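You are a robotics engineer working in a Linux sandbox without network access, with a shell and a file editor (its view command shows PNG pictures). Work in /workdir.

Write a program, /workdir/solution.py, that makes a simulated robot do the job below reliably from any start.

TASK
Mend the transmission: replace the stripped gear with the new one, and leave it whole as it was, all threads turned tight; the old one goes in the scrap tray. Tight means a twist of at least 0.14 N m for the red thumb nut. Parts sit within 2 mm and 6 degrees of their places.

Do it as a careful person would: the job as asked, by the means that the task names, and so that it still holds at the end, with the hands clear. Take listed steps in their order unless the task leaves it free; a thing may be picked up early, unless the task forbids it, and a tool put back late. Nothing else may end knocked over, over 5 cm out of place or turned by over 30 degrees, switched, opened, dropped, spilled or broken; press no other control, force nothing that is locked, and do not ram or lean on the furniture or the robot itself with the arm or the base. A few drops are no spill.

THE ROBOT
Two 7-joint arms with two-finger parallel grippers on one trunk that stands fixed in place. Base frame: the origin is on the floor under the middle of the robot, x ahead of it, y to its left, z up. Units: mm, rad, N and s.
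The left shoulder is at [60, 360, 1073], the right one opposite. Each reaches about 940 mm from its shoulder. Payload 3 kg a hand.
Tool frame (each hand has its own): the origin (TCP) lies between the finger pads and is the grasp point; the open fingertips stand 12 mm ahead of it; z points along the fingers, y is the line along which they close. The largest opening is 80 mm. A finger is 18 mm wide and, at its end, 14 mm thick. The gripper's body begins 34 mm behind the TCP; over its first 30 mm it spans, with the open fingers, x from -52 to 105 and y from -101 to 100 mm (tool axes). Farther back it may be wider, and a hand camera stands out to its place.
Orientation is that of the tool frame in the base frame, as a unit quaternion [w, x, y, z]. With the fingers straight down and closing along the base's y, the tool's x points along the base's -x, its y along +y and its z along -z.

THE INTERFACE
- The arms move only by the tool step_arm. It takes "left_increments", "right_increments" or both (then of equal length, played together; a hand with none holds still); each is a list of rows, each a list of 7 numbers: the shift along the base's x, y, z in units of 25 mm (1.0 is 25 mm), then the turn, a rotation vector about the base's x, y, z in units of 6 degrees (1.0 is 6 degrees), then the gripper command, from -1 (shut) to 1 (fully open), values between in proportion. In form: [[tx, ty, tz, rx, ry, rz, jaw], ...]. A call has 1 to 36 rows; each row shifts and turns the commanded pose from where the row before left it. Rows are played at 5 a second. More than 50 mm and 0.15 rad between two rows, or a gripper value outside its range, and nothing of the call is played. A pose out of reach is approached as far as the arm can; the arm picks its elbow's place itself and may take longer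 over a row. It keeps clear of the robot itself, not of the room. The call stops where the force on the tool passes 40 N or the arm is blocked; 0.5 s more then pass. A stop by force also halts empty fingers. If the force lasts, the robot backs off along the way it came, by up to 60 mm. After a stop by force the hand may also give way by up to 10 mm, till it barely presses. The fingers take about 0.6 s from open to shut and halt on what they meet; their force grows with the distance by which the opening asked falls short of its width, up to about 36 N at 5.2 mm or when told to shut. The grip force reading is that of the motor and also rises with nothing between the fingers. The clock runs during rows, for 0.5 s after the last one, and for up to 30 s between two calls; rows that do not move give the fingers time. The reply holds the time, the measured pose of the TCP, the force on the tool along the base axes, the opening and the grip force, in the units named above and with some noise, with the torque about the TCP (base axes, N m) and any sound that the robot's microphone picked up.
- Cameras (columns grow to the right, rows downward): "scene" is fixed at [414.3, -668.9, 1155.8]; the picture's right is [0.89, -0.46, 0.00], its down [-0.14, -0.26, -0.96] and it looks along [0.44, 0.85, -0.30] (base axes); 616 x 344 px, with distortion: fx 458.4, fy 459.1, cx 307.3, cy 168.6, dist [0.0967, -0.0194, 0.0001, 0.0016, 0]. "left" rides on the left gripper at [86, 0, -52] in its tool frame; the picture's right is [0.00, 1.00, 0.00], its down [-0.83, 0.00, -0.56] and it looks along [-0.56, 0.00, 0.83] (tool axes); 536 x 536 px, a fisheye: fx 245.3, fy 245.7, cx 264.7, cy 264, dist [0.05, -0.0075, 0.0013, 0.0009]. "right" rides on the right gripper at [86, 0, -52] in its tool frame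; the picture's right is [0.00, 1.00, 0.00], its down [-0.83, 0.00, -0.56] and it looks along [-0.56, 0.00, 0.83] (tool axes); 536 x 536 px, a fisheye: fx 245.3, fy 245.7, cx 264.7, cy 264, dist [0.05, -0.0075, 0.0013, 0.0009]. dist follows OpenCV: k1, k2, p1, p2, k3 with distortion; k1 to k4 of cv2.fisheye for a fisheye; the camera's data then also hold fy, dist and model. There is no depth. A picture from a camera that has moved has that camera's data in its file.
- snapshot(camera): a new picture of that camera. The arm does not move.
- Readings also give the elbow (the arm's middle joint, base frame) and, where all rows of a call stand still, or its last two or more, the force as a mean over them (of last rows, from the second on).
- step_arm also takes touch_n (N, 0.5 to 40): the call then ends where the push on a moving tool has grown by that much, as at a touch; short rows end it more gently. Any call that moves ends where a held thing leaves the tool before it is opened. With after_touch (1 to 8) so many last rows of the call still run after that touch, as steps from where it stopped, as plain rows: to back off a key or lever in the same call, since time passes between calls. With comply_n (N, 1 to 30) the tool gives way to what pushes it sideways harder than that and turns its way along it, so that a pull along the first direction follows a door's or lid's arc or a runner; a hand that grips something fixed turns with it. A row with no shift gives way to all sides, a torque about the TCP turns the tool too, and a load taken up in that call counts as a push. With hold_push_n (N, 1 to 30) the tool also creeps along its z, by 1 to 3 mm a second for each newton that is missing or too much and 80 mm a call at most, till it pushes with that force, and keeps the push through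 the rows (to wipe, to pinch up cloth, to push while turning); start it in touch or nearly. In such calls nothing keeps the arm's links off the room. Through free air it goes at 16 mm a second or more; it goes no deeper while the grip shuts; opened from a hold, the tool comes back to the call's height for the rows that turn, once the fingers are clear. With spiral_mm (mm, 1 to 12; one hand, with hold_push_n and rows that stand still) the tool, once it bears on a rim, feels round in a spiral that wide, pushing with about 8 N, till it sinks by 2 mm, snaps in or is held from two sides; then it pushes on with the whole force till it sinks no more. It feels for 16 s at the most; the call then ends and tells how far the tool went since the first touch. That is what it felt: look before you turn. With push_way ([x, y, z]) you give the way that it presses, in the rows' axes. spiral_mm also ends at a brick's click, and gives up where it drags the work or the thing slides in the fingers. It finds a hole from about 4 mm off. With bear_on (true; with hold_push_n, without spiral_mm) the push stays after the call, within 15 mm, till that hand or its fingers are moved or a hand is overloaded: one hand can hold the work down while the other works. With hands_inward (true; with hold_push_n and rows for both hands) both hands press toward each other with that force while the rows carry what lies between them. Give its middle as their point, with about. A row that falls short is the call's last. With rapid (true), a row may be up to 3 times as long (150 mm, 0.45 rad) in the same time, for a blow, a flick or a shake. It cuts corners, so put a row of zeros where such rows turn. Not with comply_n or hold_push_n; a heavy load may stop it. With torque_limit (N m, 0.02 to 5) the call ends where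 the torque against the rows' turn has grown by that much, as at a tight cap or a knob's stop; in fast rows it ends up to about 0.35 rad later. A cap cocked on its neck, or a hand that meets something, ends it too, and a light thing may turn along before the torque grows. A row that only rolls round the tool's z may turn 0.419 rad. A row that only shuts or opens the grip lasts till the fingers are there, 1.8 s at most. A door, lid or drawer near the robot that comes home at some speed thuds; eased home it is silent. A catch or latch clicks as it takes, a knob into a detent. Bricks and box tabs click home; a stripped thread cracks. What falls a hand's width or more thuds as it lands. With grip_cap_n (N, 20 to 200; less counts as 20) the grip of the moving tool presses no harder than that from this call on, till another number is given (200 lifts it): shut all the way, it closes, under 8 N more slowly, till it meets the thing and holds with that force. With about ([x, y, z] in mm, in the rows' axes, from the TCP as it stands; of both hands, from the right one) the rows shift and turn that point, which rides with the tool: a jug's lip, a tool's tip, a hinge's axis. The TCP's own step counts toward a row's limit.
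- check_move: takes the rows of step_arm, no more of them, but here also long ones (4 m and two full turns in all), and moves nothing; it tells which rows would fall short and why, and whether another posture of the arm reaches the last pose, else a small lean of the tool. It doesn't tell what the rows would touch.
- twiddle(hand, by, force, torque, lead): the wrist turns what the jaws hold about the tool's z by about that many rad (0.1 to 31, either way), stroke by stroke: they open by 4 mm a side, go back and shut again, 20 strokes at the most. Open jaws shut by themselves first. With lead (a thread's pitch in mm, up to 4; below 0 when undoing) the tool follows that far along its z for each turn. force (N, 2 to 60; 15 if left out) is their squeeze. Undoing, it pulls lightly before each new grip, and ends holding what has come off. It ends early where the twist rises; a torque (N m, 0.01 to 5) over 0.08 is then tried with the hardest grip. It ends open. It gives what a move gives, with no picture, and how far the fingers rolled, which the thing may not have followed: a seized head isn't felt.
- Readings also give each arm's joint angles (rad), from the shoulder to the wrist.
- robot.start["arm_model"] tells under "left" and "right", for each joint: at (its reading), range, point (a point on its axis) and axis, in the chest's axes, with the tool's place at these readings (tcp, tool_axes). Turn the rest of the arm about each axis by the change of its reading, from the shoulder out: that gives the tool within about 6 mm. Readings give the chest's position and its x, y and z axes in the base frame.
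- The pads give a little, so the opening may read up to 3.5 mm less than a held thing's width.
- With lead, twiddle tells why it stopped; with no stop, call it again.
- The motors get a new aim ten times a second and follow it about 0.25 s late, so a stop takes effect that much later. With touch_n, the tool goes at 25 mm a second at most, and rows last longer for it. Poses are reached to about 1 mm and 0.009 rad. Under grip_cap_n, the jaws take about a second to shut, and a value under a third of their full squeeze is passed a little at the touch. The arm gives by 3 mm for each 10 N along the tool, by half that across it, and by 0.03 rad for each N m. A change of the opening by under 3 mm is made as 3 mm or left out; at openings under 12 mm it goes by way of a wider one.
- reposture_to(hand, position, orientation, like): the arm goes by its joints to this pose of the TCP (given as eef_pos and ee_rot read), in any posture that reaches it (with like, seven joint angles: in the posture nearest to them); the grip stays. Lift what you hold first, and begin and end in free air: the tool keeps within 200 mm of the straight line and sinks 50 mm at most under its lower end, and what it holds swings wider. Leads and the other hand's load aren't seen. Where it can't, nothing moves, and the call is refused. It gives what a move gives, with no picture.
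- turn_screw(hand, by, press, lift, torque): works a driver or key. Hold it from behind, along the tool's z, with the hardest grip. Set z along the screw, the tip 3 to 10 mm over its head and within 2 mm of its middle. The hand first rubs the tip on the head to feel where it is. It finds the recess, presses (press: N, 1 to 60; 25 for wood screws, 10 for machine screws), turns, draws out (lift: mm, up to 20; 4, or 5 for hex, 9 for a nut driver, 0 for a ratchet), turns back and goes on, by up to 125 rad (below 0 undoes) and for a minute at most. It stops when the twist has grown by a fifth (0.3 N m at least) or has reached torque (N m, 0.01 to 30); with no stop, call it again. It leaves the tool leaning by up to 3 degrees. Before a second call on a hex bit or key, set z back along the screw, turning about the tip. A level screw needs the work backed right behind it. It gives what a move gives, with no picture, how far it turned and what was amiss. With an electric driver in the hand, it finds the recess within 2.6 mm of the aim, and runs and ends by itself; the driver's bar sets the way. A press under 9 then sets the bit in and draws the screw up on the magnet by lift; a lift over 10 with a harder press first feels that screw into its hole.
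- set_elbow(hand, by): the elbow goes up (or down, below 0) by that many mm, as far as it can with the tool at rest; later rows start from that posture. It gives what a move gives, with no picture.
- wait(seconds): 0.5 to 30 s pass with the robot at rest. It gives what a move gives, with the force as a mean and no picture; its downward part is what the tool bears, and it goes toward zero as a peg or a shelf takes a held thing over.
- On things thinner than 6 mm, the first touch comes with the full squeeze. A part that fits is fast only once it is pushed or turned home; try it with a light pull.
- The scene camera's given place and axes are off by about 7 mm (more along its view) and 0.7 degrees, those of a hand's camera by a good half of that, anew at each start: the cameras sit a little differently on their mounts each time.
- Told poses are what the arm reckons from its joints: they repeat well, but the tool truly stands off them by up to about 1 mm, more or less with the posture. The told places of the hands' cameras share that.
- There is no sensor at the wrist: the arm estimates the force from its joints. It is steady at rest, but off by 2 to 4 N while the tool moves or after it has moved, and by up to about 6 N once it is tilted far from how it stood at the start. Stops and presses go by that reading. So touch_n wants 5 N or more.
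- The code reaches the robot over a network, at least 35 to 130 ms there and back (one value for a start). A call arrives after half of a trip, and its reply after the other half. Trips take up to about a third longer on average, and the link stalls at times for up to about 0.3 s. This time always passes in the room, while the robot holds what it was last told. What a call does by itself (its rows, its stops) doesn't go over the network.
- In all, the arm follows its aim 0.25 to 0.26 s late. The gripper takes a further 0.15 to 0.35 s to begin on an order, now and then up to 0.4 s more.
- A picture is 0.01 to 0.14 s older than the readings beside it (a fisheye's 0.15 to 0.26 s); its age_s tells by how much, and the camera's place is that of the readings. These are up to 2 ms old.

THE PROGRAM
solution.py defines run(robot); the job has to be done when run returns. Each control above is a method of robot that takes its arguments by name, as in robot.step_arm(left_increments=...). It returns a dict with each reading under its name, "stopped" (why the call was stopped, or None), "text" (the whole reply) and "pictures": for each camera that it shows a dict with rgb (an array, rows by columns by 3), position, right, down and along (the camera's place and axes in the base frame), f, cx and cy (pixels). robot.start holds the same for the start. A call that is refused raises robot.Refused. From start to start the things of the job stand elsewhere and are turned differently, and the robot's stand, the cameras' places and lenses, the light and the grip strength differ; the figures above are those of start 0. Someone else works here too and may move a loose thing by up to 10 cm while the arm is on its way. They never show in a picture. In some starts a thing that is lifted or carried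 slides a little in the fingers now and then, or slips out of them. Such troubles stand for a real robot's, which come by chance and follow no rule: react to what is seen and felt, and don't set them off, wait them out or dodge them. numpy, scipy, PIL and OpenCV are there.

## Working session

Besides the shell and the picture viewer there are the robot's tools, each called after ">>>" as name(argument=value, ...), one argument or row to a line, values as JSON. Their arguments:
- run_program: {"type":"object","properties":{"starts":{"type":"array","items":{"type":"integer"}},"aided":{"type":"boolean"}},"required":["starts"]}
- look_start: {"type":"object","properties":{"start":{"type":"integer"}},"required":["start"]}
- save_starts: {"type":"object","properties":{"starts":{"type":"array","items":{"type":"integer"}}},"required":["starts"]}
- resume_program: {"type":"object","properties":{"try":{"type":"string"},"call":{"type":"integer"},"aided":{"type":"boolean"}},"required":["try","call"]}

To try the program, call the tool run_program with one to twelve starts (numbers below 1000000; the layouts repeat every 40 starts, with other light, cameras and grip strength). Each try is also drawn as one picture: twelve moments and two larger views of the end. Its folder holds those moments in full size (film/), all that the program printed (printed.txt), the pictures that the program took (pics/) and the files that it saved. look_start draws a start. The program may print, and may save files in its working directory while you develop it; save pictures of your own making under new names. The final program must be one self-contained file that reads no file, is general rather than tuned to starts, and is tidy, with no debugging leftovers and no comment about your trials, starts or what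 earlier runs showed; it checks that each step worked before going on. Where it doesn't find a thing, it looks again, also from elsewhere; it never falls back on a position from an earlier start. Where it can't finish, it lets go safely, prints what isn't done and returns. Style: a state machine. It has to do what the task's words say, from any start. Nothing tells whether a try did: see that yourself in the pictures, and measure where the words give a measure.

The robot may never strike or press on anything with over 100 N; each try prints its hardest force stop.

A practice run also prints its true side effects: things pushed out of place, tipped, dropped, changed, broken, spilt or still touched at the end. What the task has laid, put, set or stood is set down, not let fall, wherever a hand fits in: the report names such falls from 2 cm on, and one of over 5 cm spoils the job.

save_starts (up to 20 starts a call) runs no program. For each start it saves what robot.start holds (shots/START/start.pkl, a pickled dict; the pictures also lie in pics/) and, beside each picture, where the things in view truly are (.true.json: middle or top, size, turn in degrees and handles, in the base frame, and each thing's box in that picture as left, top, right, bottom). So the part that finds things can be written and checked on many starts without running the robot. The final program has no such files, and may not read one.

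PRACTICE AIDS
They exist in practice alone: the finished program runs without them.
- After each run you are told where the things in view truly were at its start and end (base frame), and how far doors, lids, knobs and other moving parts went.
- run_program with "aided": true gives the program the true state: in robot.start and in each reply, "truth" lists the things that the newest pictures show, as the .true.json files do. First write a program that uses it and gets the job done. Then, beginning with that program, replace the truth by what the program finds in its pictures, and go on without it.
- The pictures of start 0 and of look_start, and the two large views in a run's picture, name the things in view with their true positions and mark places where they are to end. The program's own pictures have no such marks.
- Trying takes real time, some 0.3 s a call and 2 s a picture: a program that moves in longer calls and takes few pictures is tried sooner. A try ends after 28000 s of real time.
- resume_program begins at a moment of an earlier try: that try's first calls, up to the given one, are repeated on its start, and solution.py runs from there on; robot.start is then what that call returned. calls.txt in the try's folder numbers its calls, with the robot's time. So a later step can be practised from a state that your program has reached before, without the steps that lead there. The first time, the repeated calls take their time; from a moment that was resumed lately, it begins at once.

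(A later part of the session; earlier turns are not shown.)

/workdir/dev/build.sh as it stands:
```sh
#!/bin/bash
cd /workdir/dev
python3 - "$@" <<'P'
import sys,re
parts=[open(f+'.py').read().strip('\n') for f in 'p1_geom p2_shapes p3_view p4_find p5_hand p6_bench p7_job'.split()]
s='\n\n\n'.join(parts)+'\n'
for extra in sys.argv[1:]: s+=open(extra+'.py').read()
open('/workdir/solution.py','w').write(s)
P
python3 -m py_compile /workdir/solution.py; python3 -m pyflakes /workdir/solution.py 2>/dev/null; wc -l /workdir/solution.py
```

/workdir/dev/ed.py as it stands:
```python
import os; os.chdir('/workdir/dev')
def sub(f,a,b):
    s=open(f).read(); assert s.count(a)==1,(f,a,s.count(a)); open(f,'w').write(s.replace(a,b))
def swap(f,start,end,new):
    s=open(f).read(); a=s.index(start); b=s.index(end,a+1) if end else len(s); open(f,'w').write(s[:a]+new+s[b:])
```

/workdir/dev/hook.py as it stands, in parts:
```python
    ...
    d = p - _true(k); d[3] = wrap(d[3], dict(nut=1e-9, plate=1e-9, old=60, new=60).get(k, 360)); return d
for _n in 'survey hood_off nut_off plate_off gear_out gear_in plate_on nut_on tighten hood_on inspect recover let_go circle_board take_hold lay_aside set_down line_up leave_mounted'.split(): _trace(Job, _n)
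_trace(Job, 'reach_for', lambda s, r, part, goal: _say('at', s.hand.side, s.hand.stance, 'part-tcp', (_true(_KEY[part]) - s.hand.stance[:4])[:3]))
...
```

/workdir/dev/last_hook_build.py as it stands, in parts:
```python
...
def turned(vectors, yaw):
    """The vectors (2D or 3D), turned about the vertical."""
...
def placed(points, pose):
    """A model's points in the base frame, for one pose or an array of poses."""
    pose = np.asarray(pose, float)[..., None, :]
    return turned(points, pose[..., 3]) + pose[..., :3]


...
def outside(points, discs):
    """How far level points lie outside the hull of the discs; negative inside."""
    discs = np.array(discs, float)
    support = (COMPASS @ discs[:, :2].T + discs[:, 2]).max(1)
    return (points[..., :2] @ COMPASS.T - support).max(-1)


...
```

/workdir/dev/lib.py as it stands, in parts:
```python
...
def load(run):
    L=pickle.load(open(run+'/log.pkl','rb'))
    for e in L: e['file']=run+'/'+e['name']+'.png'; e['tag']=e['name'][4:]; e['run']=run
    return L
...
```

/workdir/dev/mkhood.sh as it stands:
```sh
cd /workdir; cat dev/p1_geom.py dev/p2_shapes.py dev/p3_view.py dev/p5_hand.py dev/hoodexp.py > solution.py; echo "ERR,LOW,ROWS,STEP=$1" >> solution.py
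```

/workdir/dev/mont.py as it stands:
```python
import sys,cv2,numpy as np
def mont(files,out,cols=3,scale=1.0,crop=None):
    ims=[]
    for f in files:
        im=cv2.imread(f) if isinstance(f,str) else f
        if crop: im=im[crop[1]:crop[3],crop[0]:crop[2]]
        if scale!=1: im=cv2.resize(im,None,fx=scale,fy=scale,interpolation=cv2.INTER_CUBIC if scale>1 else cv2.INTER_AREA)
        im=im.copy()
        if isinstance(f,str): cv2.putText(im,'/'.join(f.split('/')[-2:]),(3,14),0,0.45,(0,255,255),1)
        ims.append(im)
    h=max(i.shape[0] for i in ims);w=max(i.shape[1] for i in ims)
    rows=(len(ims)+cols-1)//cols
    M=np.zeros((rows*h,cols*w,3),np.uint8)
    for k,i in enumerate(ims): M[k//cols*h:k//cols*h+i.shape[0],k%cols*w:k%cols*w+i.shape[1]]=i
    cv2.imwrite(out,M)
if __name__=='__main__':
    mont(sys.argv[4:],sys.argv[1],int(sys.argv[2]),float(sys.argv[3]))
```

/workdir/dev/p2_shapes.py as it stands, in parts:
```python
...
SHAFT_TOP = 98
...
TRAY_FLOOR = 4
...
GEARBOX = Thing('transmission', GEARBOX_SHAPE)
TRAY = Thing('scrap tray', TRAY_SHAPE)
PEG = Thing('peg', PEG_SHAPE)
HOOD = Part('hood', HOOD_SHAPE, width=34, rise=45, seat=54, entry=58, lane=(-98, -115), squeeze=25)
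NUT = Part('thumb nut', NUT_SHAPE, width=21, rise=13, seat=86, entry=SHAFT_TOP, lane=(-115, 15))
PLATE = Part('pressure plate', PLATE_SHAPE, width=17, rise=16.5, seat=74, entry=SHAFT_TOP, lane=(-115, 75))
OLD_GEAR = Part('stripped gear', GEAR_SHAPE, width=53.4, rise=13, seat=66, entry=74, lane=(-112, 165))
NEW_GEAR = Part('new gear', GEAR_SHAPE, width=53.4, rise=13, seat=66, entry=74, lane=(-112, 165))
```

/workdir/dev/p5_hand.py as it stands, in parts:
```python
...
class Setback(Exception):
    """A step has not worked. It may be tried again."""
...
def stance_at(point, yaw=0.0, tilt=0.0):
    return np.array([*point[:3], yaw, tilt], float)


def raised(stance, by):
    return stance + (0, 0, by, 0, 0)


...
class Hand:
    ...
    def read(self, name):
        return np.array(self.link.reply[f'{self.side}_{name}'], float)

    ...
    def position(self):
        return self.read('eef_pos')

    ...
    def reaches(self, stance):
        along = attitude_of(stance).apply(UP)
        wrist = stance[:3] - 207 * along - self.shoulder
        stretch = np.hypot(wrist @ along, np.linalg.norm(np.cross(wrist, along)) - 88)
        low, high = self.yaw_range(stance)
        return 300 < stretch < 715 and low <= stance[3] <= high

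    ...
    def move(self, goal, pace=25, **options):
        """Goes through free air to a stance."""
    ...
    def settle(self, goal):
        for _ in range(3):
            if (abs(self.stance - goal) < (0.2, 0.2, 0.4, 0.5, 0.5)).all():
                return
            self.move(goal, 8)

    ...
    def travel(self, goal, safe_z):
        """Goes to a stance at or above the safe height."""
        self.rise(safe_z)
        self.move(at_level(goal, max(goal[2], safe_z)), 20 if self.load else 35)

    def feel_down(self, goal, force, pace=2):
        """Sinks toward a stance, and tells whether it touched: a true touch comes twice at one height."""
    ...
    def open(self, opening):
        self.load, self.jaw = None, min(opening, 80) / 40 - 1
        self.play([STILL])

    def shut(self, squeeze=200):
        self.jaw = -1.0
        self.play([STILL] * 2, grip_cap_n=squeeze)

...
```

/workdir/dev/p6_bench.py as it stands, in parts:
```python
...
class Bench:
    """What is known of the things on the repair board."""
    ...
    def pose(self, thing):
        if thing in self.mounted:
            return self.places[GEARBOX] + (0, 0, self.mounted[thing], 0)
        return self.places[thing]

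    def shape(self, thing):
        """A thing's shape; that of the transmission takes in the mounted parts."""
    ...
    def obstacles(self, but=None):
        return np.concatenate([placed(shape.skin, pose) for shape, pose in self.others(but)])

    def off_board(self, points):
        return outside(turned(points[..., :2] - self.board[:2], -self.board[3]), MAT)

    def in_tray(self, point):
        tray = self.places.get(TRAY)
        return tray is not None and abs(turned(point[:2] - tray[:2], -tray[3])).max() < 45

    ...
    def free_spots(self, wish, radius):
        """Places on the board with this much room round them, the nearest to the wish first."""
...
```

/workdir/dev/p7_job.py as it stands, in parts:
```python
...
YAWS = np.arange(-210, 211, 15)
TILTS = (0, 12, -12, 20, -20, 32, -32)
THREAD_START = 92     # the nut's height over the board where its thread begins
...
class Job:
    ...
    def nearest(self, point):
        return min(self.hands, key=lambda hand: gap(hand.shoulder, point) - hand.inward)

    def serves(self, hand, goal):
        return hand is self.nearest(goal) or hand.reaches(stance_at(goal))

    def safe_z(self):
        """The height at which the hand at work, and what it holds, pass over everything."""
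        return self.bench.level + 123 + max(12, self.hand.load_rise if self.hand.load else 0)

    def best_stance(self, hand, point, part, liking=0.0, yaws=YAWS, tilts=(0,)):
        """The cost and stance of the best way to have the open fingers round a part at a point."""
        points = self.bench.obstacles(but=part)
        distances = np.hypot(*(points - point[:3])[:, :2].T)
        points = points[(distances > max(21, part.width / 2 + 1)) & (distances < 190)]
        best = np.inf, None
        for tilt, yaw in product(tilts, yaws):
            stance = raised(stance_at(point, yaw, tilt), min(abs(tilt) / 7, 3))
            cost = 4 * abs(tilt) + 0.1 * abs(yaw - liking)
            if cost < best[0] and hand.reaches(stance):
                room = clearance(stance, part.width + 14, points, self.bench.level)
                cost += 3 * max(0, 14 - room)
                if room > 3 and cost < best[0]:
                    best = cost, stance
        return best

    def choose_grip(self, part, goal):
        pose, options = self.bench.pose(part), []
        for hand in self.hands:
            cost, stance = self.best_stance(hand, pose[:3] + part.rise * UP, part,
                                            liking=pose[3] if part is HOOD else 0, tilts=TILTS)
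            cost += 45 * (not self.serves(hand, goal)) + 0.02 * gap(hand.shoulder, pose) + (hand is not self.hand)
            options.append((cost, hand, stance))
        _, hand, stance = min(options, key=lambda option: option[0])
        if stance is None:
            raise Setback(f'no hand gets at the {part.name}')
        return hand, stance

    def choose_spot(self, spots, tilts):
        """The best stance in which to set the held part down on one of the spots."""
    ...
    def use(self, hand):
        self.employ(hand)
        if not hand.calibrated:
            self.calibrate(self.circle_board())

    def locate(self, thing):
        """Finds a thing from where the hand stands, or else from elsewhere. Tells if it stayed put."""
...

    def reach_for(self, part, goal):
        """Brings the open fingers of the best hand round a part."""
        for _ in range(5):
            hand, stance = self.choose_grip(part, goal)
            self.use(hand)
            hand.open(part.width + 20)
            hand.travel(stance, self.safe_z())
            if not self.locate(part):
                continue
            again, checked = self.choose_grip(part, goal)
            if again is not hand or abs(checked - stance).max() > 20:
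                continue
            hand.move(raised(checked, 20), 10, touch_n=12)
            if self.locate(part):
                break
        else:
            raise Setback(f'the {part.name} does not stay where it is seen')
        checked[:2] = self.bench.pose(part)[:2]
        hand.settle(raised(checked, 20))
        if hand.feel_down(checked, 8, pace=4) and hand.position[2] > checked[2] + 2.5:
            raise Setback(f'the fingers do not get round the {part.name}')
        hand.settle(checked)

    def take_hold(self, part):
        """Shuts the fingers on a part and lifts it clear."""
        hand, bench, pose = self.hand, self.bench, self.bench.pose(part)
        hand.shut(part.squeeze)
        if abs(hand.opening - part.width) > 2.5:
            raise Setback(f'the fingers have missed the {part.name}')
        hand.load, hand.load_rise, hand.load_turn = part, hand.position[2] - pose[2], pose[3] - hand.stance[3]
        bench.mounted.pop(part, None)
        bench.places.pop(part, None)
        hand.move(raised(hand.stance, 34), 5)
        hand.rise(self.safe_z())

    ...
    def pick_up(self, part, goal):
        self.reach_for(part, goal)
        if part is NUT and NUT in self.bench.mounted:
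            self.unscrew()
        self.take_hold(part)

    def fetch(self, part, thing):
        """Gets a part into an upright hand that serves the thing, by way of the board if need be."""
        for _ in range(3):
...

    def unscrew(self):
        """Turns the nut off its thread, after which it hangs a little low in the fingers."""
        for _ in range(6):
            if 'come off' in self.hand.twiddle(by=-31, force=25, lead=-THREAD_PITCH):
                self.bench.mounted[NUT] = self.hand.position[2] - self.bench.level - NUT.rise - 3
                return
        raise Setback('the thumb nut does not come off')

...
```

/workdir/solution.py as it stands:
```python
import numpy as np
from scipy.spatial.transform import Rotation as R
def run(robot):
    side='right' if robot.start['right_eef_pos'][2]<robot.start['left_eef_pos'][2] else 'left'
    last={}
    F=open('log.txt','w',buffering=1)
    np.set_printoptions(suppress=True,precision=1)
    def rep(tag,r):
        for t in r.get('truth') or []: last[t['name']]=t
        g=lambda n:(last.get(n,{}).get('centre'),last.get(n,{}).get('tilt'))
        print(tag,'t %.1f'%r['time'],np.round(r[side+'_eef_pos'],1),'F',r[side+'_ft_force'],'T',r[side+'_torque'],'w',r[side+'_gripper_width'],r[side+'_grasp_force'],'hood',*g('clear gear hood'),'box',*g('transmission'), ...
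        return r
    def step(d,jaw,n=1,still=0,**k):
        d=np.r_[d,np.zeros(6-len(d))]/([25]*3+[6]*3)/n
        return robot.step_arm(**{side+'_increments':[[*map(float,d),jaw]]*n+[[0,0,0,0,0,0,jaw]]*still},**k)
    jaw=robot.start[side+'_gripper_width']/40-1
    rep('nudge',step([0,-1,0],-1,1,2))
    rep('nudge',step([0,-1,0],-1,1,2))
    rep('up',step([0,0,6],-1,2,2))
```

```bash
cd /workdir; cat > dev/mc.py <<'P'
exec(open('dev/lib.py').read())
START=pickle.load(open(sorted(glob.glob('shots/*/start.pkl'))[0],'rb'))
class Robot:
    start=START
    class Refused(Exception): pass
NS=[(785,50),(785,-50),(785,-100),(785,-150),(735,50),(735,0),(735,-50),(735,-100),(735,-150)]
WT=np.array([2,4,4,2,1,5,15,6,1])/40
def setup(N,stage):
    job=Job(Robot);b=np.r_[N,748,0.];B=job.bench=Bench(b+[5,0,0,0])
    B.places={GEARBOX:b,TRAY:b+[15,195,0,0],NEW_GEAR:b+[15,-180,7,0],PEG:b+[15,-180,0,0]}
    inward=job.nearest(b).inward; job.hand=job.nearest(b)
    def park(p):
        B.mounted.pop(p,None);B.places.pop(p,None)
        wish=b[:2]+np.multiply(p.lane,(1,inward)); r=np.hypot(*p.shape.skin[:,:2].T).max()+8
        taker=job.nearest(B.places[TRAY] if p is OLD_GEAR else b)
        s=[s for s in B.free_spots(wish,r) if taker.reaches(stance_at(s+(12,0,0)))][0]
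        B.places[p]=np.r_[s,0]
    for p in (HOOD,NUT,PLATE): park(p)
    if stage is OLD_GEAR: park(OLD_GEAR); return job
    del B.mounted[OLD_GEAR]; B.places[OLD_GEAR]=B.places[TRAY]+[0,0,4,0]
    for p in (NEW_GEAR,PLATE,NUT,HOOD):
        if p is stage: return job
        del B.places[p]; B.mounted[p]=p.seat
def displaced(job,part,rng,margin=8):
    B=job.bench; p0=B.places[part].copy(); tree=KDTree(B.obstacles(but=part)[:,:2])
    while True:
        p=p0+np.r_[turned([rng.uniform(40,100),0],rng.uniform(0,360)),0,0]; p[2]=748
        sk=placed(part.shape.skin,p)
        if B.off_board(sk).max()>0 or B.in_tray(p) or tree.query(sk[:,:2])[0].min()<margin: continue
        if outside(turned((p-B.places[GEARBOX])[:2],0),BASE)<0: continue
        return p
if __name__=='__main__':
    rng=np.random.default_rng(0)
    for part in (OLD_GEAR,NEW_GEAR,PLATE,NUT,HOOD):
        bad=[];tilts=[];n=80
        for i in range(n):
            N=NS[rng.choice(9,p=WT)];job=setup(N,part);B=job.bench
            B.places[part]=displaced(job,part,rng)
            goal=B.places[TRAY][:3] if part is OLD_GEAR else B.places[GEARBOX][:3]+98*UP
            try: h,s=job.choose_grip(part,goal); tilts.append(abs(s[4]))
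            except Setback:
                hood=B.places.pop(HOOD) if part is not HOOD else None
                try: job.choose_grip(part,goal); ok='hood'
                except Setback: ok='BOX'
                bad.append((N,tuple((B.places[part]-B.places[GEARBOX])[:2].round()),ok))
        print(part.name,len(bad),'of',n,dict(zip(*np.unique(tilts,return_counts=True))));[print('   ',b) for b in bad]
P
time python3 dev/mc.py 2>&1 | sed 's/np.float64//g; s/np.int64//g'
```

```text
stripped gear 0 of 80 {(0.0): (71), (12.0): (8), (20.0): (1)}
new gear 5 of 80 {(0.0): (59), (12.0): (12), (20.0): (2), (32.0): (2)}
    ((735, -50), ((-30.0), (-111.0)), 'hood')
    ((785, -50), ((-29.0), (-115.0)), 'hood')
    ((785, -50), ((71.0), (-104.0)), 'BOX')
    ((785, -100), ((-29.0), (-126.0)), 'hood')
    ((735, -100), ((-24.0), (-101.0)), 'hood')
pressure plate 0 of 80 {(0.0): (57), (12.0): (21), (20.0): (2)}
thumb nut 18 of 80 {(0.0): (28), (12.0): (22), (20.0): (12)}
    ((735, -150), ((-72.0), (-40.0)), 'hood')
    ((785, 50), ((-60.0), (8.0)), 'BOX')
    ((785, 50), ((-69.0), (17.0)), 'hood')
    ((785, -100), ((-86.0), (-32.0)), 'hood')
    ((785, -100), ((-71.0), (-2.0)), 'hood')
    ((785, 50), ((-104.0), (41.0)), 'hood')
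    ((785, -50), ((-85.0), (-22.0)), 'hood')
    ((785, -100), ((-56.0), (28.0)), 'BOX')
    ((735, -100), ((-56.0), (7.0)), 'BOX')
    ((735, -50), ((-74.0), (-10.0)), 'hood')
    ((785, -150), ((-73.0), (-23.0)), 'hood')
    ((785, -50), ((-64.0), (-45.0)), 'hood')
    ((735, -100), ((-68.0), (-25.0)), 'hood')
    ((735, -50), ((-72.0), (-21.0)), 'hood')
    ((735, -50), ((-73.0), (-1.0)), 'hood')
    ((735, -50), ((-57.0), (14.0)), 'BOX')
    ((735, -150), ((-81.0), (-57.0)), 'hood')
    ((785, -50), ((-64.0), (10.0)), 'BOX')
hood 0 of 80 {(0.0): (80)}
real	1m36.903s
user	1m33.773s
sys	0m0.929s
```

```bash
cd /workdir/dev; python3 - <<'P'
from ed import *
sub('p2_shapes.py',"lane=(-98, -115), squeeze=25","lane=(-98, -220), squeeze=25")
sub('p2_shapes.py',"entry=SHAFT_TOP, lane=(-115, 15))","entry=SHAFT_TOP, lane=(-115, 100))")
sub('p2_shapes.py',"entry=SHAFT_TOP, lane=(-115, 75))","entry=SHAFT_TOP, lane=(-115, 40))")
sub('p7_job.py',"TILTS = (0, 12, -12, 20, -20, 32, -32)","TILTS = (0, 12, -12, 20, -20, 25, -25, 32, -32)")
sub('p7_job.py',"min(abs(tilt) / 7, 3))","min(abs(tilt) / 5, 5))")
P
cd ..; sed -i 's/n=80/n=150/' dev/mc.py; time python3 dev/mc.py 2>&1 | sed 's/np.float64//g; s/np.int64//g'
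cat > dev/t37.py <<'P'
exec(open('dev/mc.py').read().split("if __name__")[0])
for N in NS:
    out=[]
    for part in (OLD_GEAR,NEW_GEAR,PLATE,NUT,HOOD):
        job=setup(N,part);B=job.bench
        goal=B.places[TRAY][:3] if part is OLD_GEAR else B.places[GEARBOX][:3]+98*UP
        h,s=job.choose_grip(part,goal)
        out.append('%s %s %s y%d t%d'%(part.name[:5],(B.places[part]-B.places[GEARBOX])[:2].astype(int),h.side[0],s[3],s[4]))
    job=setup(N,OLD_GEAR);B=job.bench;del B.places[OLD_GEAR];h=job.hand=job.nearest(B.places[TRAY]);h.load,h.load_rise=OLD_GEAR,13
    tray=B.places[TRAY];spots = [placed([(x, y, TRAY_FLOOR)], tray)[0] for x, y in product((0, -8, 8, -16, 16), repeat=2)]
    s=job.choose_spot(sorted(spots, key=lambda spot: gap(spot, tray)), TILTS[:5])
    print(N,' | '.join(out),'tray',h.side[0],(s[:2]-tray[:2]),s[3:])
P
python3 dev/t37.py
```

```text
stripped gear 0 of 150 {(0.0): (124), (12.0): (22), (20.0): (4)}
new gear 1 of 150 {(0.0): (83), (12.0): (62), (20.0): (4)}
    ((785, -50), ((-14.0), (-102.0)), 'hood')
pressure plate 0 of 150 {(0.0): (89), (12.0): (53), (20.0): (8)}
thumb nut 0 of 150 {(0.0): (109), (12.0): (36), (20.0): (4), (25.0): (1)}
hood 0 of 150 {(0.0): (150)}
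(785, 50) strip [-112 -165] l y-30 t0 | new g [  15 -180] r y0 t0 | press [-115  -40] l y0 t0 | thumb [-115 -100] l y0 t0 | hood [-106  220] l y0 t0 tray l [0. 0.] [75.  0.]
(785, -50) strip [-112  165] l y30 t0 | new g [  15 -180] r y180 t0 | press [-115   40] r y0 t0 | thumb [-115  100] r y0 t0 | hood [ -98 -220] r y0 t0 tray l [0. 0.] [-30.   0.]
(785, -100) strip [-112  165] l y30 t0 | new g [  15 -180] r y180 t0 | press [-115   40] r y0 t0 | thumb [-115  100] r y0 t0 | hood [ -98 -220] r y0 t0 tray l [0. 0.] [-30.   0.]
(785, -150) strip [-112  165] l y30 t0 | new g [  15 -180] r y180 t0 | press [-115   40] r y0 t0 | thumb [-115  100] r y0 t0 | hood [ -98 -220] r y0 t0 tray l [-16.   0.] [30.  0.]
(735, 50) strip [-112 -165] l y-30 t0 | new g [  15 -180] r y0 t0 | press [-115  -40] l y0 t0 | thumb [-115 -100] r y0 t0 | hood [-106  220] l y0 t0 tray l [0. 0.] [75.  0.]
(735, 0) strip [-112  165] l y30 t0 | new g [  15 -180] r y180 t0 | press [-115   40] r y0 t0 | thumb [-115  100] l y0 t0 | hood [ -98 -220] r y0 t0 tray l [0. 0.] [-30.   0.]
(735, -50) strip [-112  165] l y30 t0 | new g [  15 -180] r y180 t0 | press [-115   40] r y0 t0 | thumb [-115  100] l y0 t0 | hood [ -98 -220] r y0 t0 tray l [0. 0.] [-30.   0.]
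(735, -100) strip [-112  165] l y30 t0 | new g [  15 -180] r y180 t0 | press [-115   40] r y0 t0 | thumb [-115  100] r y0 t0 | hood [ -98 -220] r y0 t0 tray l [0. 0.] [-30.   0.]
(735, -150) strip [-112  165] l y30 t0 | new g [  15 -180] r y180 t0 | press [-115   40] r y0 t0 | thumb [-115  100] r y0 t0 | hood [ -98 -220] r y0 t0 tray l [0. 0.] [-30.   0.]
real	2m57.468s
user	2m52.467s
sys	0m1.924s
```

```bash
cd /workdir/dev; python3 - <<'P'
from ed import *
sub('p2_shapes.py',"lane=(-98, -220), squeeze=25","lane=(-98, -115), squeeze=25")
sub('p7_job.py',"""            cost += 45 * (not self.serves(hand, goal)) + 0.02 * gap(hand.shoulder, pose) + (hand is not self.hand)
""","""            stretch = gap(hand.shoulder, pose) + gap(hand.shoulder, goal)
            cost += 45 * (not self.serves(hand, goal)) + 0.02 * stretch + 2.5 * (hand is not self.hand)
""")
P
cd ..; (python3 dev/t37.py > /tmp/t37.txt &) ; python3 dev/mc.py 2>&1 | sed 's/np.float64//g; s/np.int64//g'; cat /tmp/t37.txt; grep -B3 -A40 "> plate_on" runs/033_start67/log.txt | cut -c1-170 | head -50
```

```text
stripped gear 0 of 150 {(0.0): (121), (12.0): (25), (20.0): (4)}
new gear 4 of 150 {(0.0): (101), (12.0): (31), (20.0): (11), (32.0): (3)}
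    ((735, -50), ((-27.0), (-113.0)), 'hood')
    ((785, -50), ((-20.0), (-94.0)), 'hood')
    ((785, -50), ((75.0), (-106.0)), 'BOX')
    ((735, -50), ((-29.0), (-128.0)), 'hood')
pressure plate 25 of 150 {(0.0): (46), (12.0): (59), (20.0): (13), (25.0): (4), (32.0): (3)}
    ((735, 0), ((-66.0), (-3.0)), 'hood')
    ((735, -100), ((-64.0), (-18.0)), 'hood')
    ((735, -50), ((-76.0), (-20.0)), 'hood')
    ((735, -50), ((-82.0), (-30.0)), 'hood')
    ((785, -150), ((-68.0), (-9.0)), 'hood')
    ((785, -50), ((-80.0), (-25.0)), 'hood')
    ((785, -150), ((-78.0), (-30.0)), 'hood')
    ((735, -100), ((-73.0), (-14.0)), 'hood')
    ((785, -50), ((-97.0), (-49.0)), 'hood')
    ((735, -100), ((-79.0), (-42.0)), 'hood')
    ((735, -150), ((-71.0), (-12.0)), 'hood')
    ((735, -50), ((-68.0), (-36.0)), 'hood')
    ((735, 0), ((-74.0), (-14.0)), 'hood')
    ((735, -50), ((-101.0), (-54.0)), 'hood')
    ((735, -50), ((-76.0), (-16.0)), 'hood')
    ((785, -100), ((-66.0), (-19.0)), 'hood')
    ((785, -50), ((-76.0), (-28.0)), 'hood')
    ((735, -50), ((-69.0), (-8.0)), 'hood')
    ((785, 50), ((-78.0), (34.0)), 'hood')
    ((735, -50), ((-86.0), (-41.0)), 'hood')
    ((735, -100), ((-105.0), (-52.0)), 'hood')
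    ((735, 0), ((-90.0), (-51.0)), 'hood')
    ((785, -50), ((-102.0), (-48.0)), 'hood')
    ((735, -50), ((-82.0), (-38.0)), 'hood')
    ((735, -100), ((-65.0), (-15.0)), 'hood')
thumb nut 0 of 150 {(0.0): (107), (12.0): (37), (20.0): (4), (25.0): (2)}
hood 0 of 150 {(0.0): (150)}
(785, 50) strip [-112 -165] l y-30 t0 | new g [  15 -180] r y0 t0 | press [-115  -40] l y0 t0 | thumb [-115 -100] l y0 t0 | hood [-98 115] l y0 t0 tray l [0. 0.] [-30.   0.]
(785, -50) strip [-112  165] l y30 t0 | new g [  15 -180] r y60 t0 | press [-115   40] r y0 t0 | thumb [-115  100] r y0 t0 | hood [ -98 -115] r y0 t0 tray l [0. 0.] [-30.   0.]
(785, -100) strip [-112  165] l y30 t0 | new g [  15 -180] r y60 t0 | press [-115   40] r y0 t0 | thumb [-115  100] r y0 t0 | hood [ -98 -115] r y0 t0 tray l [0. 0.] [-30.   0.]
(785, -150) strip [-112  165] l y30 t0 | new g [  15 -180] r y60 t0 | press [-115   40] r y0 t0 | thumb [-115  100] r y0 t0 | hood [ -98 -115] r y0 t0 tray l [-16.   0.] [30.  0.]
(735, 50) strip [-112 -165] l y-30 t0 | new g [  15 -180] r y0 t0 | press [-115  -40] l y0 t0 | thumb [-115 -100] l y0 t0 | hood [-98 115] l y0 t0 tray l [0. 0.] [-30.   0.]
(735, 0) strip [-112  165] l y30 t0 | new g [  15 -180] r y60 t0 | press [-115   40] r y0 t0 | thumb [-115  100] r y0 t0 | hood [ -98 -115] r y0 t0 tray l [0. 0.] [-30.   0.]
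(735, -50) strip [-112  165] l y30 t0 | new g [  15 -180] r y60 t0 | press [-115   40] r y0 t0 | thumb [-115  100] r y0 t0 | hood [ -98 -115] r y0 t0 tray l [0. 0.] [-30.   0.]
(735, -100) strip [-112  165] l y30 t0 | new g [  15 -180] r y60 t0 | press [-115   40] r y0 t0 | thumb [-115  100] r y0 t0 | hood [ -98 -115] r y0 t0 tray l [0. 0.] [-30.   0.]
(735, -150) strip [-112  165] l y30 t0 | new g [  15 -180] r y60 t0 | press [-115   40] r y0 t0 | thumb [-115  100] r y0 t0 | hood [ -98 -115] r y0 t0 tray l [0. 0.] [-30.   0.]
245   548   > leave_mounted new
250   553     located box True [785.5 -98.5 749.1   0.8] err [0.5 1.5 1.1 0.8] pic 41
250   553     height new 65.34
250   553  > plate_on
250   553   > reach_for plate [785.5 -98.5 847.1]
254   559     located plate True [670.9 -22.2 749.1 -44.5] err [ 0.9  0.8  1.1 -0. ] pic 42
258   564     located plate True [671.4 -21.4 749.1 -44.5] err [1.4 1.6 1.1 0. ] pic 43
262   568     located plate True [670.8 -22.1 749.1 -44.5] err [ 0.8  0.9  1.1 -0. ] pic 44
266   572     located plate True [671.3 -21.2 749.1 -44.5] err [ 1.3  1.8  1.1 -0. ] pic 45
270   577     located plate True [670.7 -21.8 749.1 -44.5] err [ 0.7  1.2  1.1 -0. ] pic 46
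270   577    !! SETBACK the pressure plate does not stay where it is seen | hand [671.  -21.6 884.4  -0.    0.1] | None
270   577  > recover
271   578  > plate_on
271   578   > reach_for plate [785.5 -98.5 847.1]
275   582     located plate True [671.4 -21.4 749.1 -44.5] err [ 1.4  1.6  1.1 -0. ] pic 47
279   587     located plate True [670.7 -22.  749.1 -44.5] err [0.7 1.  1.1 0. ] pic 48
283   591     located plate True [671.2 -21.2 749.1 -44.5] err [ 1.2  1.8  1.1 -0. ] pic 49
287   595     located plate True [670.5 -22.  749.1 -44.5] err [ 0.5  1.   1.1 -0. ] pic 50
291   600     located plate True [671.2 -21.4 749.1 -44.5] err [1.2 1.6 1.1 0. ] pic 51
291   600    !! SETBACK the pressure plate does not stay where it is seen | hand [669.6 -21.7 884.2 -45.    0. ] | None
291   600  > recover
292   601  > plate_on
292   601   > reach_for plate [785.5 -98.5 847.1]
296   606     located plate True [670.9 -21.9 749.1 -44.5] err [0.9 1.1 1.1 0. ] pic 52
300   610     located plate True [671.4 -21.1 749.1 -44.5] err [1.4 1.9 1.1 0. ] pic 53
304   614     located plate True [670.7 -21.9 749.1 -44.5] err [0.7 1.1 1.1 0. ] pic 54
308   619     located plate True [671.4 -21.1 749.1 -44.5] err [ 1.4  1.9  1.1 -0. ] pic 55
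312   623     located plate True [670.8 -21.9 749.1 -44.5] err [ 0.8  1.1  1.1 -0. ] pic 56
312   623    !! SETBACK the pressure plate does not stay where it is seen | hand [671.4 -21.2 884.5  -0.3   0.1] | None
312   623  > recover
313   625  > plate_on
313   625   > reach_for plate [785.5 -98.5 847.1]
317   629     located plate True [671.5 -21.2 749.1 -44.5] err [ 1.5  1.8  1.1 -0. ] pic 57
321   633     located plate True [670.6 -22.1 749.1 -44.5] err [ 0.6  0.9  1.1 -0. ] pic 58
325   638     located plate True [671.3 -21.3 749.1 -44.5] err [1.3 1.7 1.1 0. ] pic 59
329   642     located plate True [670.9 -22.3 749.1 -44.5] err [ 0.9  0.7  1.1 -0. ] pic 60
333   646     located plate True [671.2 -21.3 749.1 -44.5] err [ 1.2  1.7  1.1 -0. ] pic 61
333   646    !! SETBACK the pressure plate does not stay where it is seen | hand [670.8 -21.7 884.5 -44.8   0.1] | None
333   646  > recover
334   648  > plate_on
334   648   > reach_for plate [785.5 -98.5 847.1]
338   652     located plate True [670.7 -22.3 749.1 -44.5] err [ 0.7  0.7  1.1 -0. ] pic 62
342   657     located plate True [671.5 -21.6 749.1 -44.5] err [1.5 1.4 1.1 0. ] pic 63
345   663     located plate True [671.8 -21.8 749.1 -44.5] err [1.8 1.2 1.1 0. ] pic 64
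352   670    at right [672.1 -22.4 765.7 -45.    0.6] part-tcp [ -2.1  -0.6 -17.7]
352   670   > take_hold plate
355   675   > line_up 0
358   678     located box True [786.  -98.8 749.1   0.5] err [1.  1.2 1.1 0.5] pic 65
358   678     load plate [-0.1 -0.1] [  0.1   1.3 -17.    0.5] rel err [ 0.5 -0.1 -0.8 -0.5]
365   685     located box True [785.9 -98.8 749.1   0.5] err [0.9 1.2 1.1 0.5] pic 66
```

```bash
cd /workdir/dev; python3 - <<'P'
from ed import *
sub('p2_shapes.py',"lane=(-98, -115), squeeze=25","lane=(-98, -215), squeeze=25")
sub('p7_job.py',"min(abs(tilt) / 5, 5))","min(abs(tilt) / 7, 3))")
sub('p7_job.py',"""    def best_stance(self, hand, point, part, liking=0.0, yaws=YAWS, tilts=(0,)):""","""    def best_stance(self, hand, point, part, liking=0.0, yaws=YAWS, tilts=(0,), least_room=3):""")
sub('p7_job.py',"if room > 3 and cost","if room > least_room and cost")
swap('p7_job.py',"    def reach_for(","    def take_hold(",'''    def reach_for(self, part, goal):
        """Brings the open fingers of the best hand round a part."""
        for _ in range(5):
            hand, stance = self.choose_grip(part, goal)
            self.use(hand)
            hand.open(part.width + 20)
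            hand.travel(stance, self.safe_z())
            if not self.locate(part):
                continue
            stance = self.best_stance(hand, self.bench.pose(part)[:3] + part.rise * UP, part,
                                      yaws=[stance[3]], tilts=[stance[4]], least_room=1)[1]
            if stance is None:
                continue
            hand.move(raised(stance, 20), 10, touch_n=12)
            if self.locate(part):
                break
        else:
            raise Setback(f'the {part.name} does not stay where it is seen')
        stance[:2] = self.bench.pose(part)[:2]
        hand.settle(raised(stance, 20))
        if hand.feel_down(stance, 8, pace=4) and hand.position[2] > stance[2] + 2.5:
            raise Setback(f'the fingers do not get round the {part.name}')
        hand.settle(stance)

''')
sub('p7_job.py',"""            self.unscrew()
        self.take_hold(part)
""","""            self.unscrew()
        if part is HOOD and HOOD in self.bench.mounted:
            self.unclip()
        self.take_hold(part)
""")
sub('p7_job.py',"""    def unscrew(self):
""",'''    def unclip(self):
        """Draws the hood off its catch. A grip a little to one side keeps it from snapping back in."""
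        hand = self.hand
        grip = hand.stance
        grip[:2] += turned((0, 2.5), grip[3])
        hand.settle(grip)
        self.link.sounds = ''
        hand.shut(HOOD.squeeze)
        height, force = hand.position[2], hand.read('ft_force')[2]
        hand.move(raised(grip, 9), 4)
        if force - hand.read('ft_force')[2] > 5 and not self.link.sounds.endswith('pop'):
            hand.move(grip, 2)
            raise Setback('the transmission hangs on the hood')
        self.bench.mounted[HOOD] += hand.position[2] - height

    def unscrew(self):
''')
sub('hook.py',"circle_board take_hold","circle_board unclip take_hold")
P
./build.sh hook
```

```text
1430 /workdir/solution.py
```

>>> run_program(
  starts=[19,20,67,80,87,93,111,116,130,144,157,165],
  aided=true,
)

```text
start 19: the program ran to its end; ended at 858 s after 360 calls; force stops 0; side effects: none; picture: runs/051_start19/film.png
truly, at the start (base frame, mm): new gear middle [750.0, -230.0, 759.0], turned -90.0 degrees; pressure plate middle [735.0, -50.0, 828.0], turned -90.0 degrees; red thumb nut middle [735.0, -50.0, 841.0], turned -90.0 degrees; clear gear hood middle [735.0, -60.0, 828.0], turned -90.0 degrees; stripped gear middle [735.0, -50.0, 818.0], turned -90.0 degrees; spur scrap top [750.0, 145.0, 752.0], turned -90.0 degrees; scrap tray middle [750.0, 145.0, 760.0], turned -90.0 degrees; transmission middle [735.0, -48.0, 797.0], turned -90.0 degrees
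truly, at the end (base frame, mm): new gear middle [734.0, -51.0, 818.0], turned 26.0 degrees; pressure plate middle [734.0, -51.0, 828.0], turned -91.0 degrees; red thumb nut middle [734.0, -51.0, 841.0], turned 122.0 degrees; clear gear hood middle [734.0, -60.0, 828.0], turned -90.0 degrees; stripped gear middle [749.0, 145.0, 756.0], turned -44.0 degrees; spur scrap top [750.0, 145.0, 752.0], turned -90.0 degrees
The transmission is mended, and the stripped gear is in the scrap tray.

start 20: the program ran to its end; ended at 894 s after 382 calls; force stops 0; side effects: none; picture: runs/051_start20/film.png
truly, at the start (base frame, mm): new gear middle [750.0, -230.0, 759.0], turned -90.0 degrees; pressure plate middle [735.0, -50.0, 828.0], turned -90.0 degrees; red thumb nut middle [735.0, -50.0, 841.0], turned -90.0 degrees; clear gear hood middle [735.0, -60.0, 828.0], turned -90.0 degrees; stripped gear middle [735.0, -50.0, 818.0], turned -90.0 degrees; spur scrap top [750.0, 145.0, 752.0], turned -90.0 degrees; scrap tray middle [750.0, 145.0, 760.0], turned -90.0 degrees
truly, at the end (base frame, mm): new gear middle [736.0, -50.0, 818.0], turned -153.0 degrees; pressure plate middle [736.0, -50.0, 828.0], turned -88.0 degrees; red thumb nut middle [736.0, -50.0, 841.0], turned 118.0 degrees; clear gear hood middle [736.0, -59.0, 828.0], turned -90.0 degrees; stripped gear middle [750.0, 144.0, 756.0], turned -47.0 degrees; spur scrap top [750.0, 145.0, 752.0], turned -90.0 degrees
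While fitting the pressure plate: the pressure plate has slipped out of the fingers.
The transmission is mended, and the stripped gear is in the scrap tray.

start 67: the program ran to its end; ended at 890 s after 385 calls; force stops 0; side effects: none; picture: runs/051_start67/film.png
truly, at the start (base frame, mm): new gear middle [800.0, -280.0, 759.0], turned -90.0 degrees; pressure plate middle [785.0, -100.0, 828.0], turned -90.0 degrees; red thumb nut middle [785.0, -100.0, 841.0], turned -90.0 degrees; clear gear hood middle [785.0, -110.0, 828.0], turned -90.0 degrees; stripped gear middle [785.0, -100.0, 818.0], turned -90.0 degrees; spur scrap top [800.0, 95.0, 752.0], turned -90.0 degrees; scrap tray middle [800.0, 95.0, 760.0], turned -90.0 degrees; transmission middle [785.0, -98.0, 797.0], turned -90.0 degrees; repair board middle [790.0, -100.0, 753.0], turned -90.0 degrees
truly, at the end (base frame, mm): new gear middle [783.0, -96.0, 818.0], turned -154.0 degrees; pressure plate middle [783.0, -97.0, 828.0], turned -98.0 degrees; red thumb nut middle [783.0, -96.0, 841.0], turned 102.0 degrees; clear gear hood middle [783.0, -106.0, 828.0], turned -94.0 degrees; stripped gear middle [800.0, 96.0, 756.0], turned 91.0 degrees; spur scrap top [800.0, 95.0, 752.0], turned -90.0 degrees
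The transmission is mended, and the stripped gear is in the scrap tray.

start 80: the program ran to its end; ended at 958 s after 423 calls; force stops 0; side effects: none; picture: runs/051_start80/film.png
truly, at the start (base frame, mm): new gear middle [800.0, -130.0, 759.0], turned -90.0 degrees; pressure plate middle [785.0, 50.0, 828.0], turned -90.0 degrees; red thumb nut middle [785.0, 50.0, 841.0], turned -90.0 degrees; clear gear hood middle [785.0, 40.0, 828.0], turned -90.0 degrees; stripped gear middle [785.0, 50.0, 818.0], turned -90.0 degrees; spur scrap top [800.0, 245.0, 752.0], turned -90.0 degrees; scrap tray middle [800.0, 245.0, 760.0], turned -90.0 degrees
truly, at the end (base frame, mm): new gear middle [784.0, 49.0, 818.0], turned 144.0 degrees; pressure plate middle [784.0, 49.0, 828.0], turned -98.0 degrees; red thumb nut middle [784.0, 49.0, 841.0], turned 165.0 degrees; clear gear hood middle [784.0, 40.0, 828.0], turned -93.0 degrees; stripped gear middle [807.0, 244.0, 756.0], turned -15.0 degrees; spur scrap top [800.0, 245.0, 752.0], turned -90.0 degrees
The transmission is mended, and the stripped gear is in the scrap tray.

start 87: the program ran to its end; ended at 884 s after 390 calls; force stops 0; side effects: none; picture: runs/051_start87/film.png
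truly, at the start (base frame, mm): new gear middle [750.0, -330.0, 759.0], turned -90.0 degrees; pressure plate middle [735.0, -150.0, 828.0], turned -90.0 degrees; red thumb nut middle [735.0, -150.0, 841.0], turned -90.0 degrees; clear gear hood middle [735.0, -160.0, 828.0], turned -90.0 degrees; stripped gear middle [735.0, -150.0, 818.0], turned -90.0 degrees; spur scrap top [750.0, 45.0, 752.0], turned -90.0 degrees; scrap tray middle [750.0, 45.0, 760.0], turned -90.0 degrees; transmission middle [735.0, -148.0, 797.0], turned -90.0 degrees; repair board middle [740.0, -150.0, 753.0], turned -90.0 degrees
truly, at the end (base frame, mm): new gear middle [735.0, -146.0, 818.0], turned -157.0 degrees; pressure plate middle [735.0, -146.0, 828.0], turned -96.0 degrees; red thumb nut middle [735.0, -146.0, 841.0], turned 103.0 degrees; clear gear hood middle [734.0, -156.0, 828.0], turned -94.0 degrees; stripped gear middle [749.0, 46.0, 756.0], turned -45.0 degrees; spur scrap top [750.0, 45.0, 752.0], turned -90.0 degrees; transmission middle [735.0, -144.0, 797.0], turned -93.0 degrees
The transmission is mended, and the stripped gear is in the scrap tray.

start 93: the program ran to its end; ended at 904 s after 391 calls; force stops 0; side effects: none; picture: runs/051_start93/film.png
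truly, at the start (base frame, mm): new gear middle [800.0, -330.0, 759.0], turned -90.0 degrees; pressure plate middle [785.0, -150.0, 828.0], turned -90.0 degrees; red thumb nut middle [785.0, -150.0, 841.0], turned -90.0 degrees; clear gear hood middle [785.0, -160.0, 828.0], turned -90.0 degrees; stripped gear middle [785.0, -150.0, 818.0], turned -90.0 degrees; spur scrap top [800.0, 45.0, 752.0], turned -90.0 degrees; scrap tray middle [800.0, 45.0, 760.0], turned -90.0 degrees; transmission middle [785.0, -148.0, 797.0], turned -90.0 degrees; repair board middle [790.0, -150.0, 753.0], turned -90.0 degrees
truly, at the end (base frame, mm): new gear middle [784.0, -149.0, 818.0], turned 30.0 degrees; pressure plate middle [784.0, -149.0, 828.0], turned -91.0 degrees; red thumb nut middle [784.0, -149.0, 841.0], turned 96.0 degrees; clear gear hood middle [784.0, -158.0, 828.0], turned -89.0 degrees; stripped gear middle [782.0, 48.0, 756.0], turned 19.0 degrees; spur scrap top [800.0, 45.0, 752.0], turned -90.0 degrees
The transmission is mended, and the stripped gear is in the scrap tray.

start 111: the program ran to its end; ended at 954 s after 426 calls; force stops 1, the hardest at 40 N; side effects: none; picture: runs/051_start111/film.png
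truly, at the start (base frame, mm): new gear middle [750.0, -130.0, 759.0], turned -90.0 degrees; pressure plate middle [735.0, 50.0, 828.0], turned -90.0 degrees; red thumb nut middle [735.0, 50.0, 841.0], turned -90.0 degrees; clear gear hood middle [735.0, 40.0, 828.0], turned -90.0 degrees; stripped gear middle [735.0, 50.0, 818.0], turned -90.0 degrees; spur scrap top [750.0, 245.0, 752.0], turned -90.0 degrees; scrap tray middle [750.0, 245.0, 760.0], turned -90.0 degrees; transmission middle [735.0, 52.0, 797.0], turned -90.0 degrees; repair board middle [740.0, 50.0, 753.0], turned -90.0 degrees
truly, at the end (base frame, mm): new gear middle [735.0, 51.0, 818.0], turned -34.0 degrees; pressure plate middle [735.0, 51.0, 828.0], turned -96.0 degrees; red thumb nut middle [735.0, 51.0, 841.0], turned -174.0 degrees; clear gear hood middle [734.0, 42.0, 828.0], turned -93.0 degrees; stripped gear middle [750.0, 244.0, 756.0], turned 60.0 degrees; spur scrap top [750.0, 245.0, 752.0], turned -90.0 degrees
While screwing on the thumb nut: the thumb nut sits badly in the fingers.
While screwing on the thumb nut: the fingers have missed the thumb nut.
The transmission is mended, and the stripped gear is in the scrap tray.

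start 116: the program ran to its end; ended at 879 s after 380 calls; force stops 0; side effects: none; picture: runs/051_start116/film.png
truly, at the start (base frame, mm): new gear middle [750.0, -180.0, 759.0], turned -90.0 degrees; pressure plate middle [735.0, 0.0, 828.0], turned -90.0 degrees; red thumb nut middle [735.0, 0.0, 841.0], turned -90.0 degrees; clear gear hood middle [735.0, -10.0, 828.0], turned -90.0 degrees; stripped gear middle [735.0, 0.0, 818.0], turned -90.0 degrees; spur scrap top [750.0, 195.0, 752.0], turned -90.0 degrees; scrap tray middle [750.0, 195.0, 760.0], turned -90.0 degrees
truly, at the end (base frame, mm): new gear middle [734.0, -2.0, 818.0], turned -152.0 degrees; pressure plate middle [734.0, -2.0, 828.0], turned -109.0 degrees; red thumb nut middle [734.0, -2.0, 841.0], turned 133.0 degrees; clear gear hood middle [734.0, -12.0, 828.0], turned -91.0 degrees; stripped gear middle [750.0, 195.0, 756.0], turned -44.0 degrees; spur scrap top [750.0, 195.0, 752.0], turned -90.0 degrees
While fitting the hood: the hood has slipped out of the fingers.
The transmission is mended, and the stripped gear is in the scrap tray.

start 130: the program ran to its end; ended at 871 s after 382 calls; force stops 0; side effects: none; picture: runs/051_start130/film.png
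truly, at the start (base frame, mm): new gear middle [750.0, -280.0, 759.0], turned -90.0 degrees; pressure plate middle [735.0, -100.0, 828.0], turned -90.0 degrees; red thumb nut middle [735.0, -100.0, 841.0], turned -90.0 degrees; clear gear hood middle [735.0, -110.0, 828.0], turned -90.0 degrees; stripped gear middle [735.0, -100.0, 818.0], turned -90.0 degrees; spur scrap top [750.0, 95.0, 752.0], turned -90.0 degrees; scrap tray middle [750.0, 95.0, 760.0], turned -90.0 degrees; transmission middle [735.0, -98.0, 797.0], turned -90.0 degrees; repair board middle [740.0, -100.0, 753.0], turned -90.0 degrees
truly, at the end (base frame, mm): new gear middle [735.0, -100.0, 818.0], turned -152.0 degrees; pressure plate middle [735.0, -100.0, 828.0], turned -94.0 degrees; red thumb nut middle [735.0, -99.0, 841.0], turned 119.0 degrees; clear gear hood middle [735.0, -109.0, 828.0], turned -91.0 degrees; stripped gear middle [749.0, 95.0, 756.0], turned 89.0 degrees; spur scrap top [750.0, 95.0, 752.0], turned -90.0 degrees
The transmission is mended, and the stripped gear is in the scrap tray.

start 144: the program ran to its end; ended at 921 s after 383 calls; force stops 0; side effects: none; picture: runs/051_start144/film.png
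truly, at the start (base frame, mm): new gear middle [750.0, -230.0, 759.0], turned -90.0 degrees; pressure plate middle [735.0, -50.0, 828.0], turned -90.0 degrees; red thumb nut middle [735.0, -50.0, 841.0], turned -90.0 degrees; clear gear hood middle [735.0, -60.0, 828.0], turned -90.0 degrees; stripped gear middle [735.0, -50.0, 818.0], turned -90.0 degrees; spur scrap top [750.0, 145.0, 752.0], turned -90.0 degrees; scrap tray middle [750.0, 145.0, 760.0], turned -90.0 degrees; transmission middle [735.0, -48.0, 797.0], turned -90.0 degrees; repair board middle [740.0, -50.0, 753.0], turned -90.0 degrees
truly, at the end (base frame, mm): new gear middle [735.0, -50.0, 818.0], turned -151.0 degrees; pressure plate middle [735.0, -50.0, 828.0], turned -95.0 degrees; red thumb nut middle [735.0, -50.0, 841.0], turned 108.0 degrees; clear gear hood middle [735.0, -59.0, 828.0], turned -91.0 degrees; stripped gear middle [749.0, 145.0, 756.0], turned -44.0 degrees; spur scrap top [750.0, 145.0, 752.0], turned -90.0 degrees
The transmission is mended, and the stripped gear is in the scrap tray.

start 157: the program ran to its end; ended at 870 s after 364 calls; force stops 0; side effects: none; picture: runs/051_start157/film.png
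truly, at the start (base frame, mm): new gear middle [750.0, -180.0, 759.0], turned -90.0 degrees; pressure plate middle [735.0, 0.0, 828.0], turned -90.0 degrees; red thumb nut middle [735.0, 0.0, 841.0], turned -90.0 degrees; clear gear hood middle [735.0, -10.0, 828.0], turned -90.0 degrees; stripped gear middle [735.0, 0.0, 818.0], turned -90.0 degrees; spur scrap top [750.0, 195.0, 752.0], turned -90.0 degrees; scrap tray middle [750.0, 195.0, 760.0], turned -90.0 degrees; transmission middle [735.0, 2.0, 797.0], turned -90.0 degrees; repair board middle [740.0, 0.0, 753.0], turned -90.0 degrees
truly, at the end (base frame, mm): new gear middle [735.0, 0.0, 818.0], turned -150.0 degrees; pressure plate middle [735.0, 0.0, 828.0], turned -92.0 degrees; red thumb nut middle [735.0, 0.0, 841.0], turned 122.0 degrees; clear gear hood middle [735.0, -10.0, 828.0], turned -90.0 degrees; stripped gear middle [751.0, 196.0, 756.0], turned -45.0 degrees; spur scrap top [750.0, 195.0, 752.0], turned -90.0 degrees
The transmission is mended, and the stripped gear is in the scrap tray.

start 165: the program ran to its end; ended at 899 s after 382 calls; force stops 0; side effects: none; picture: runs/051_start165/film.png
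truly, at the start (base frame, mm): new gear middle [800.0, -230.0, 759.0], turned -90.0 degrees; pressure plate middle [785.0, -50.0, 828.0], turned -90.0 degrees; red thumb nut middle [785.0, -50.0, 841.0], turned -90.0 degrees; clear gear hood middle [785.0, -60.0, 828.0], turned -90.0 degrees; stripped gear middle [785.0, -50.0, 818.0], turned -90.0 degrees; spur scrap top [800.0, 145.0, 752.0], turned -90.0 degrees; scrap tray middle [800.0, 145.0, 760.0], turned -90.0 degrees; transmission middle [785.0, -48.0, 797.0], turned -90.0 degrees
truly, at the end (base frame, mm): new gear middle [783.0, -50.0, 818.0], turned -155.0 degrees; pressure plate middle [783.0, -50.0, 828.0], turned -94.0 degrees; red thumb nut middle [783.0, -50.0, 841.0], turned 91.0 degrees; clear gear hood middle [783.0, -60.0, 828.0], turned -92.0 degrees; stripped gear middle [801.0, 146.0, 756.0], turned 165.0 degrees; spur scrap top [800.0, 145.0, 752.0], turned -90.0 degrees
The transmission is mended, and the stripped gear is in the scrap tray.
```

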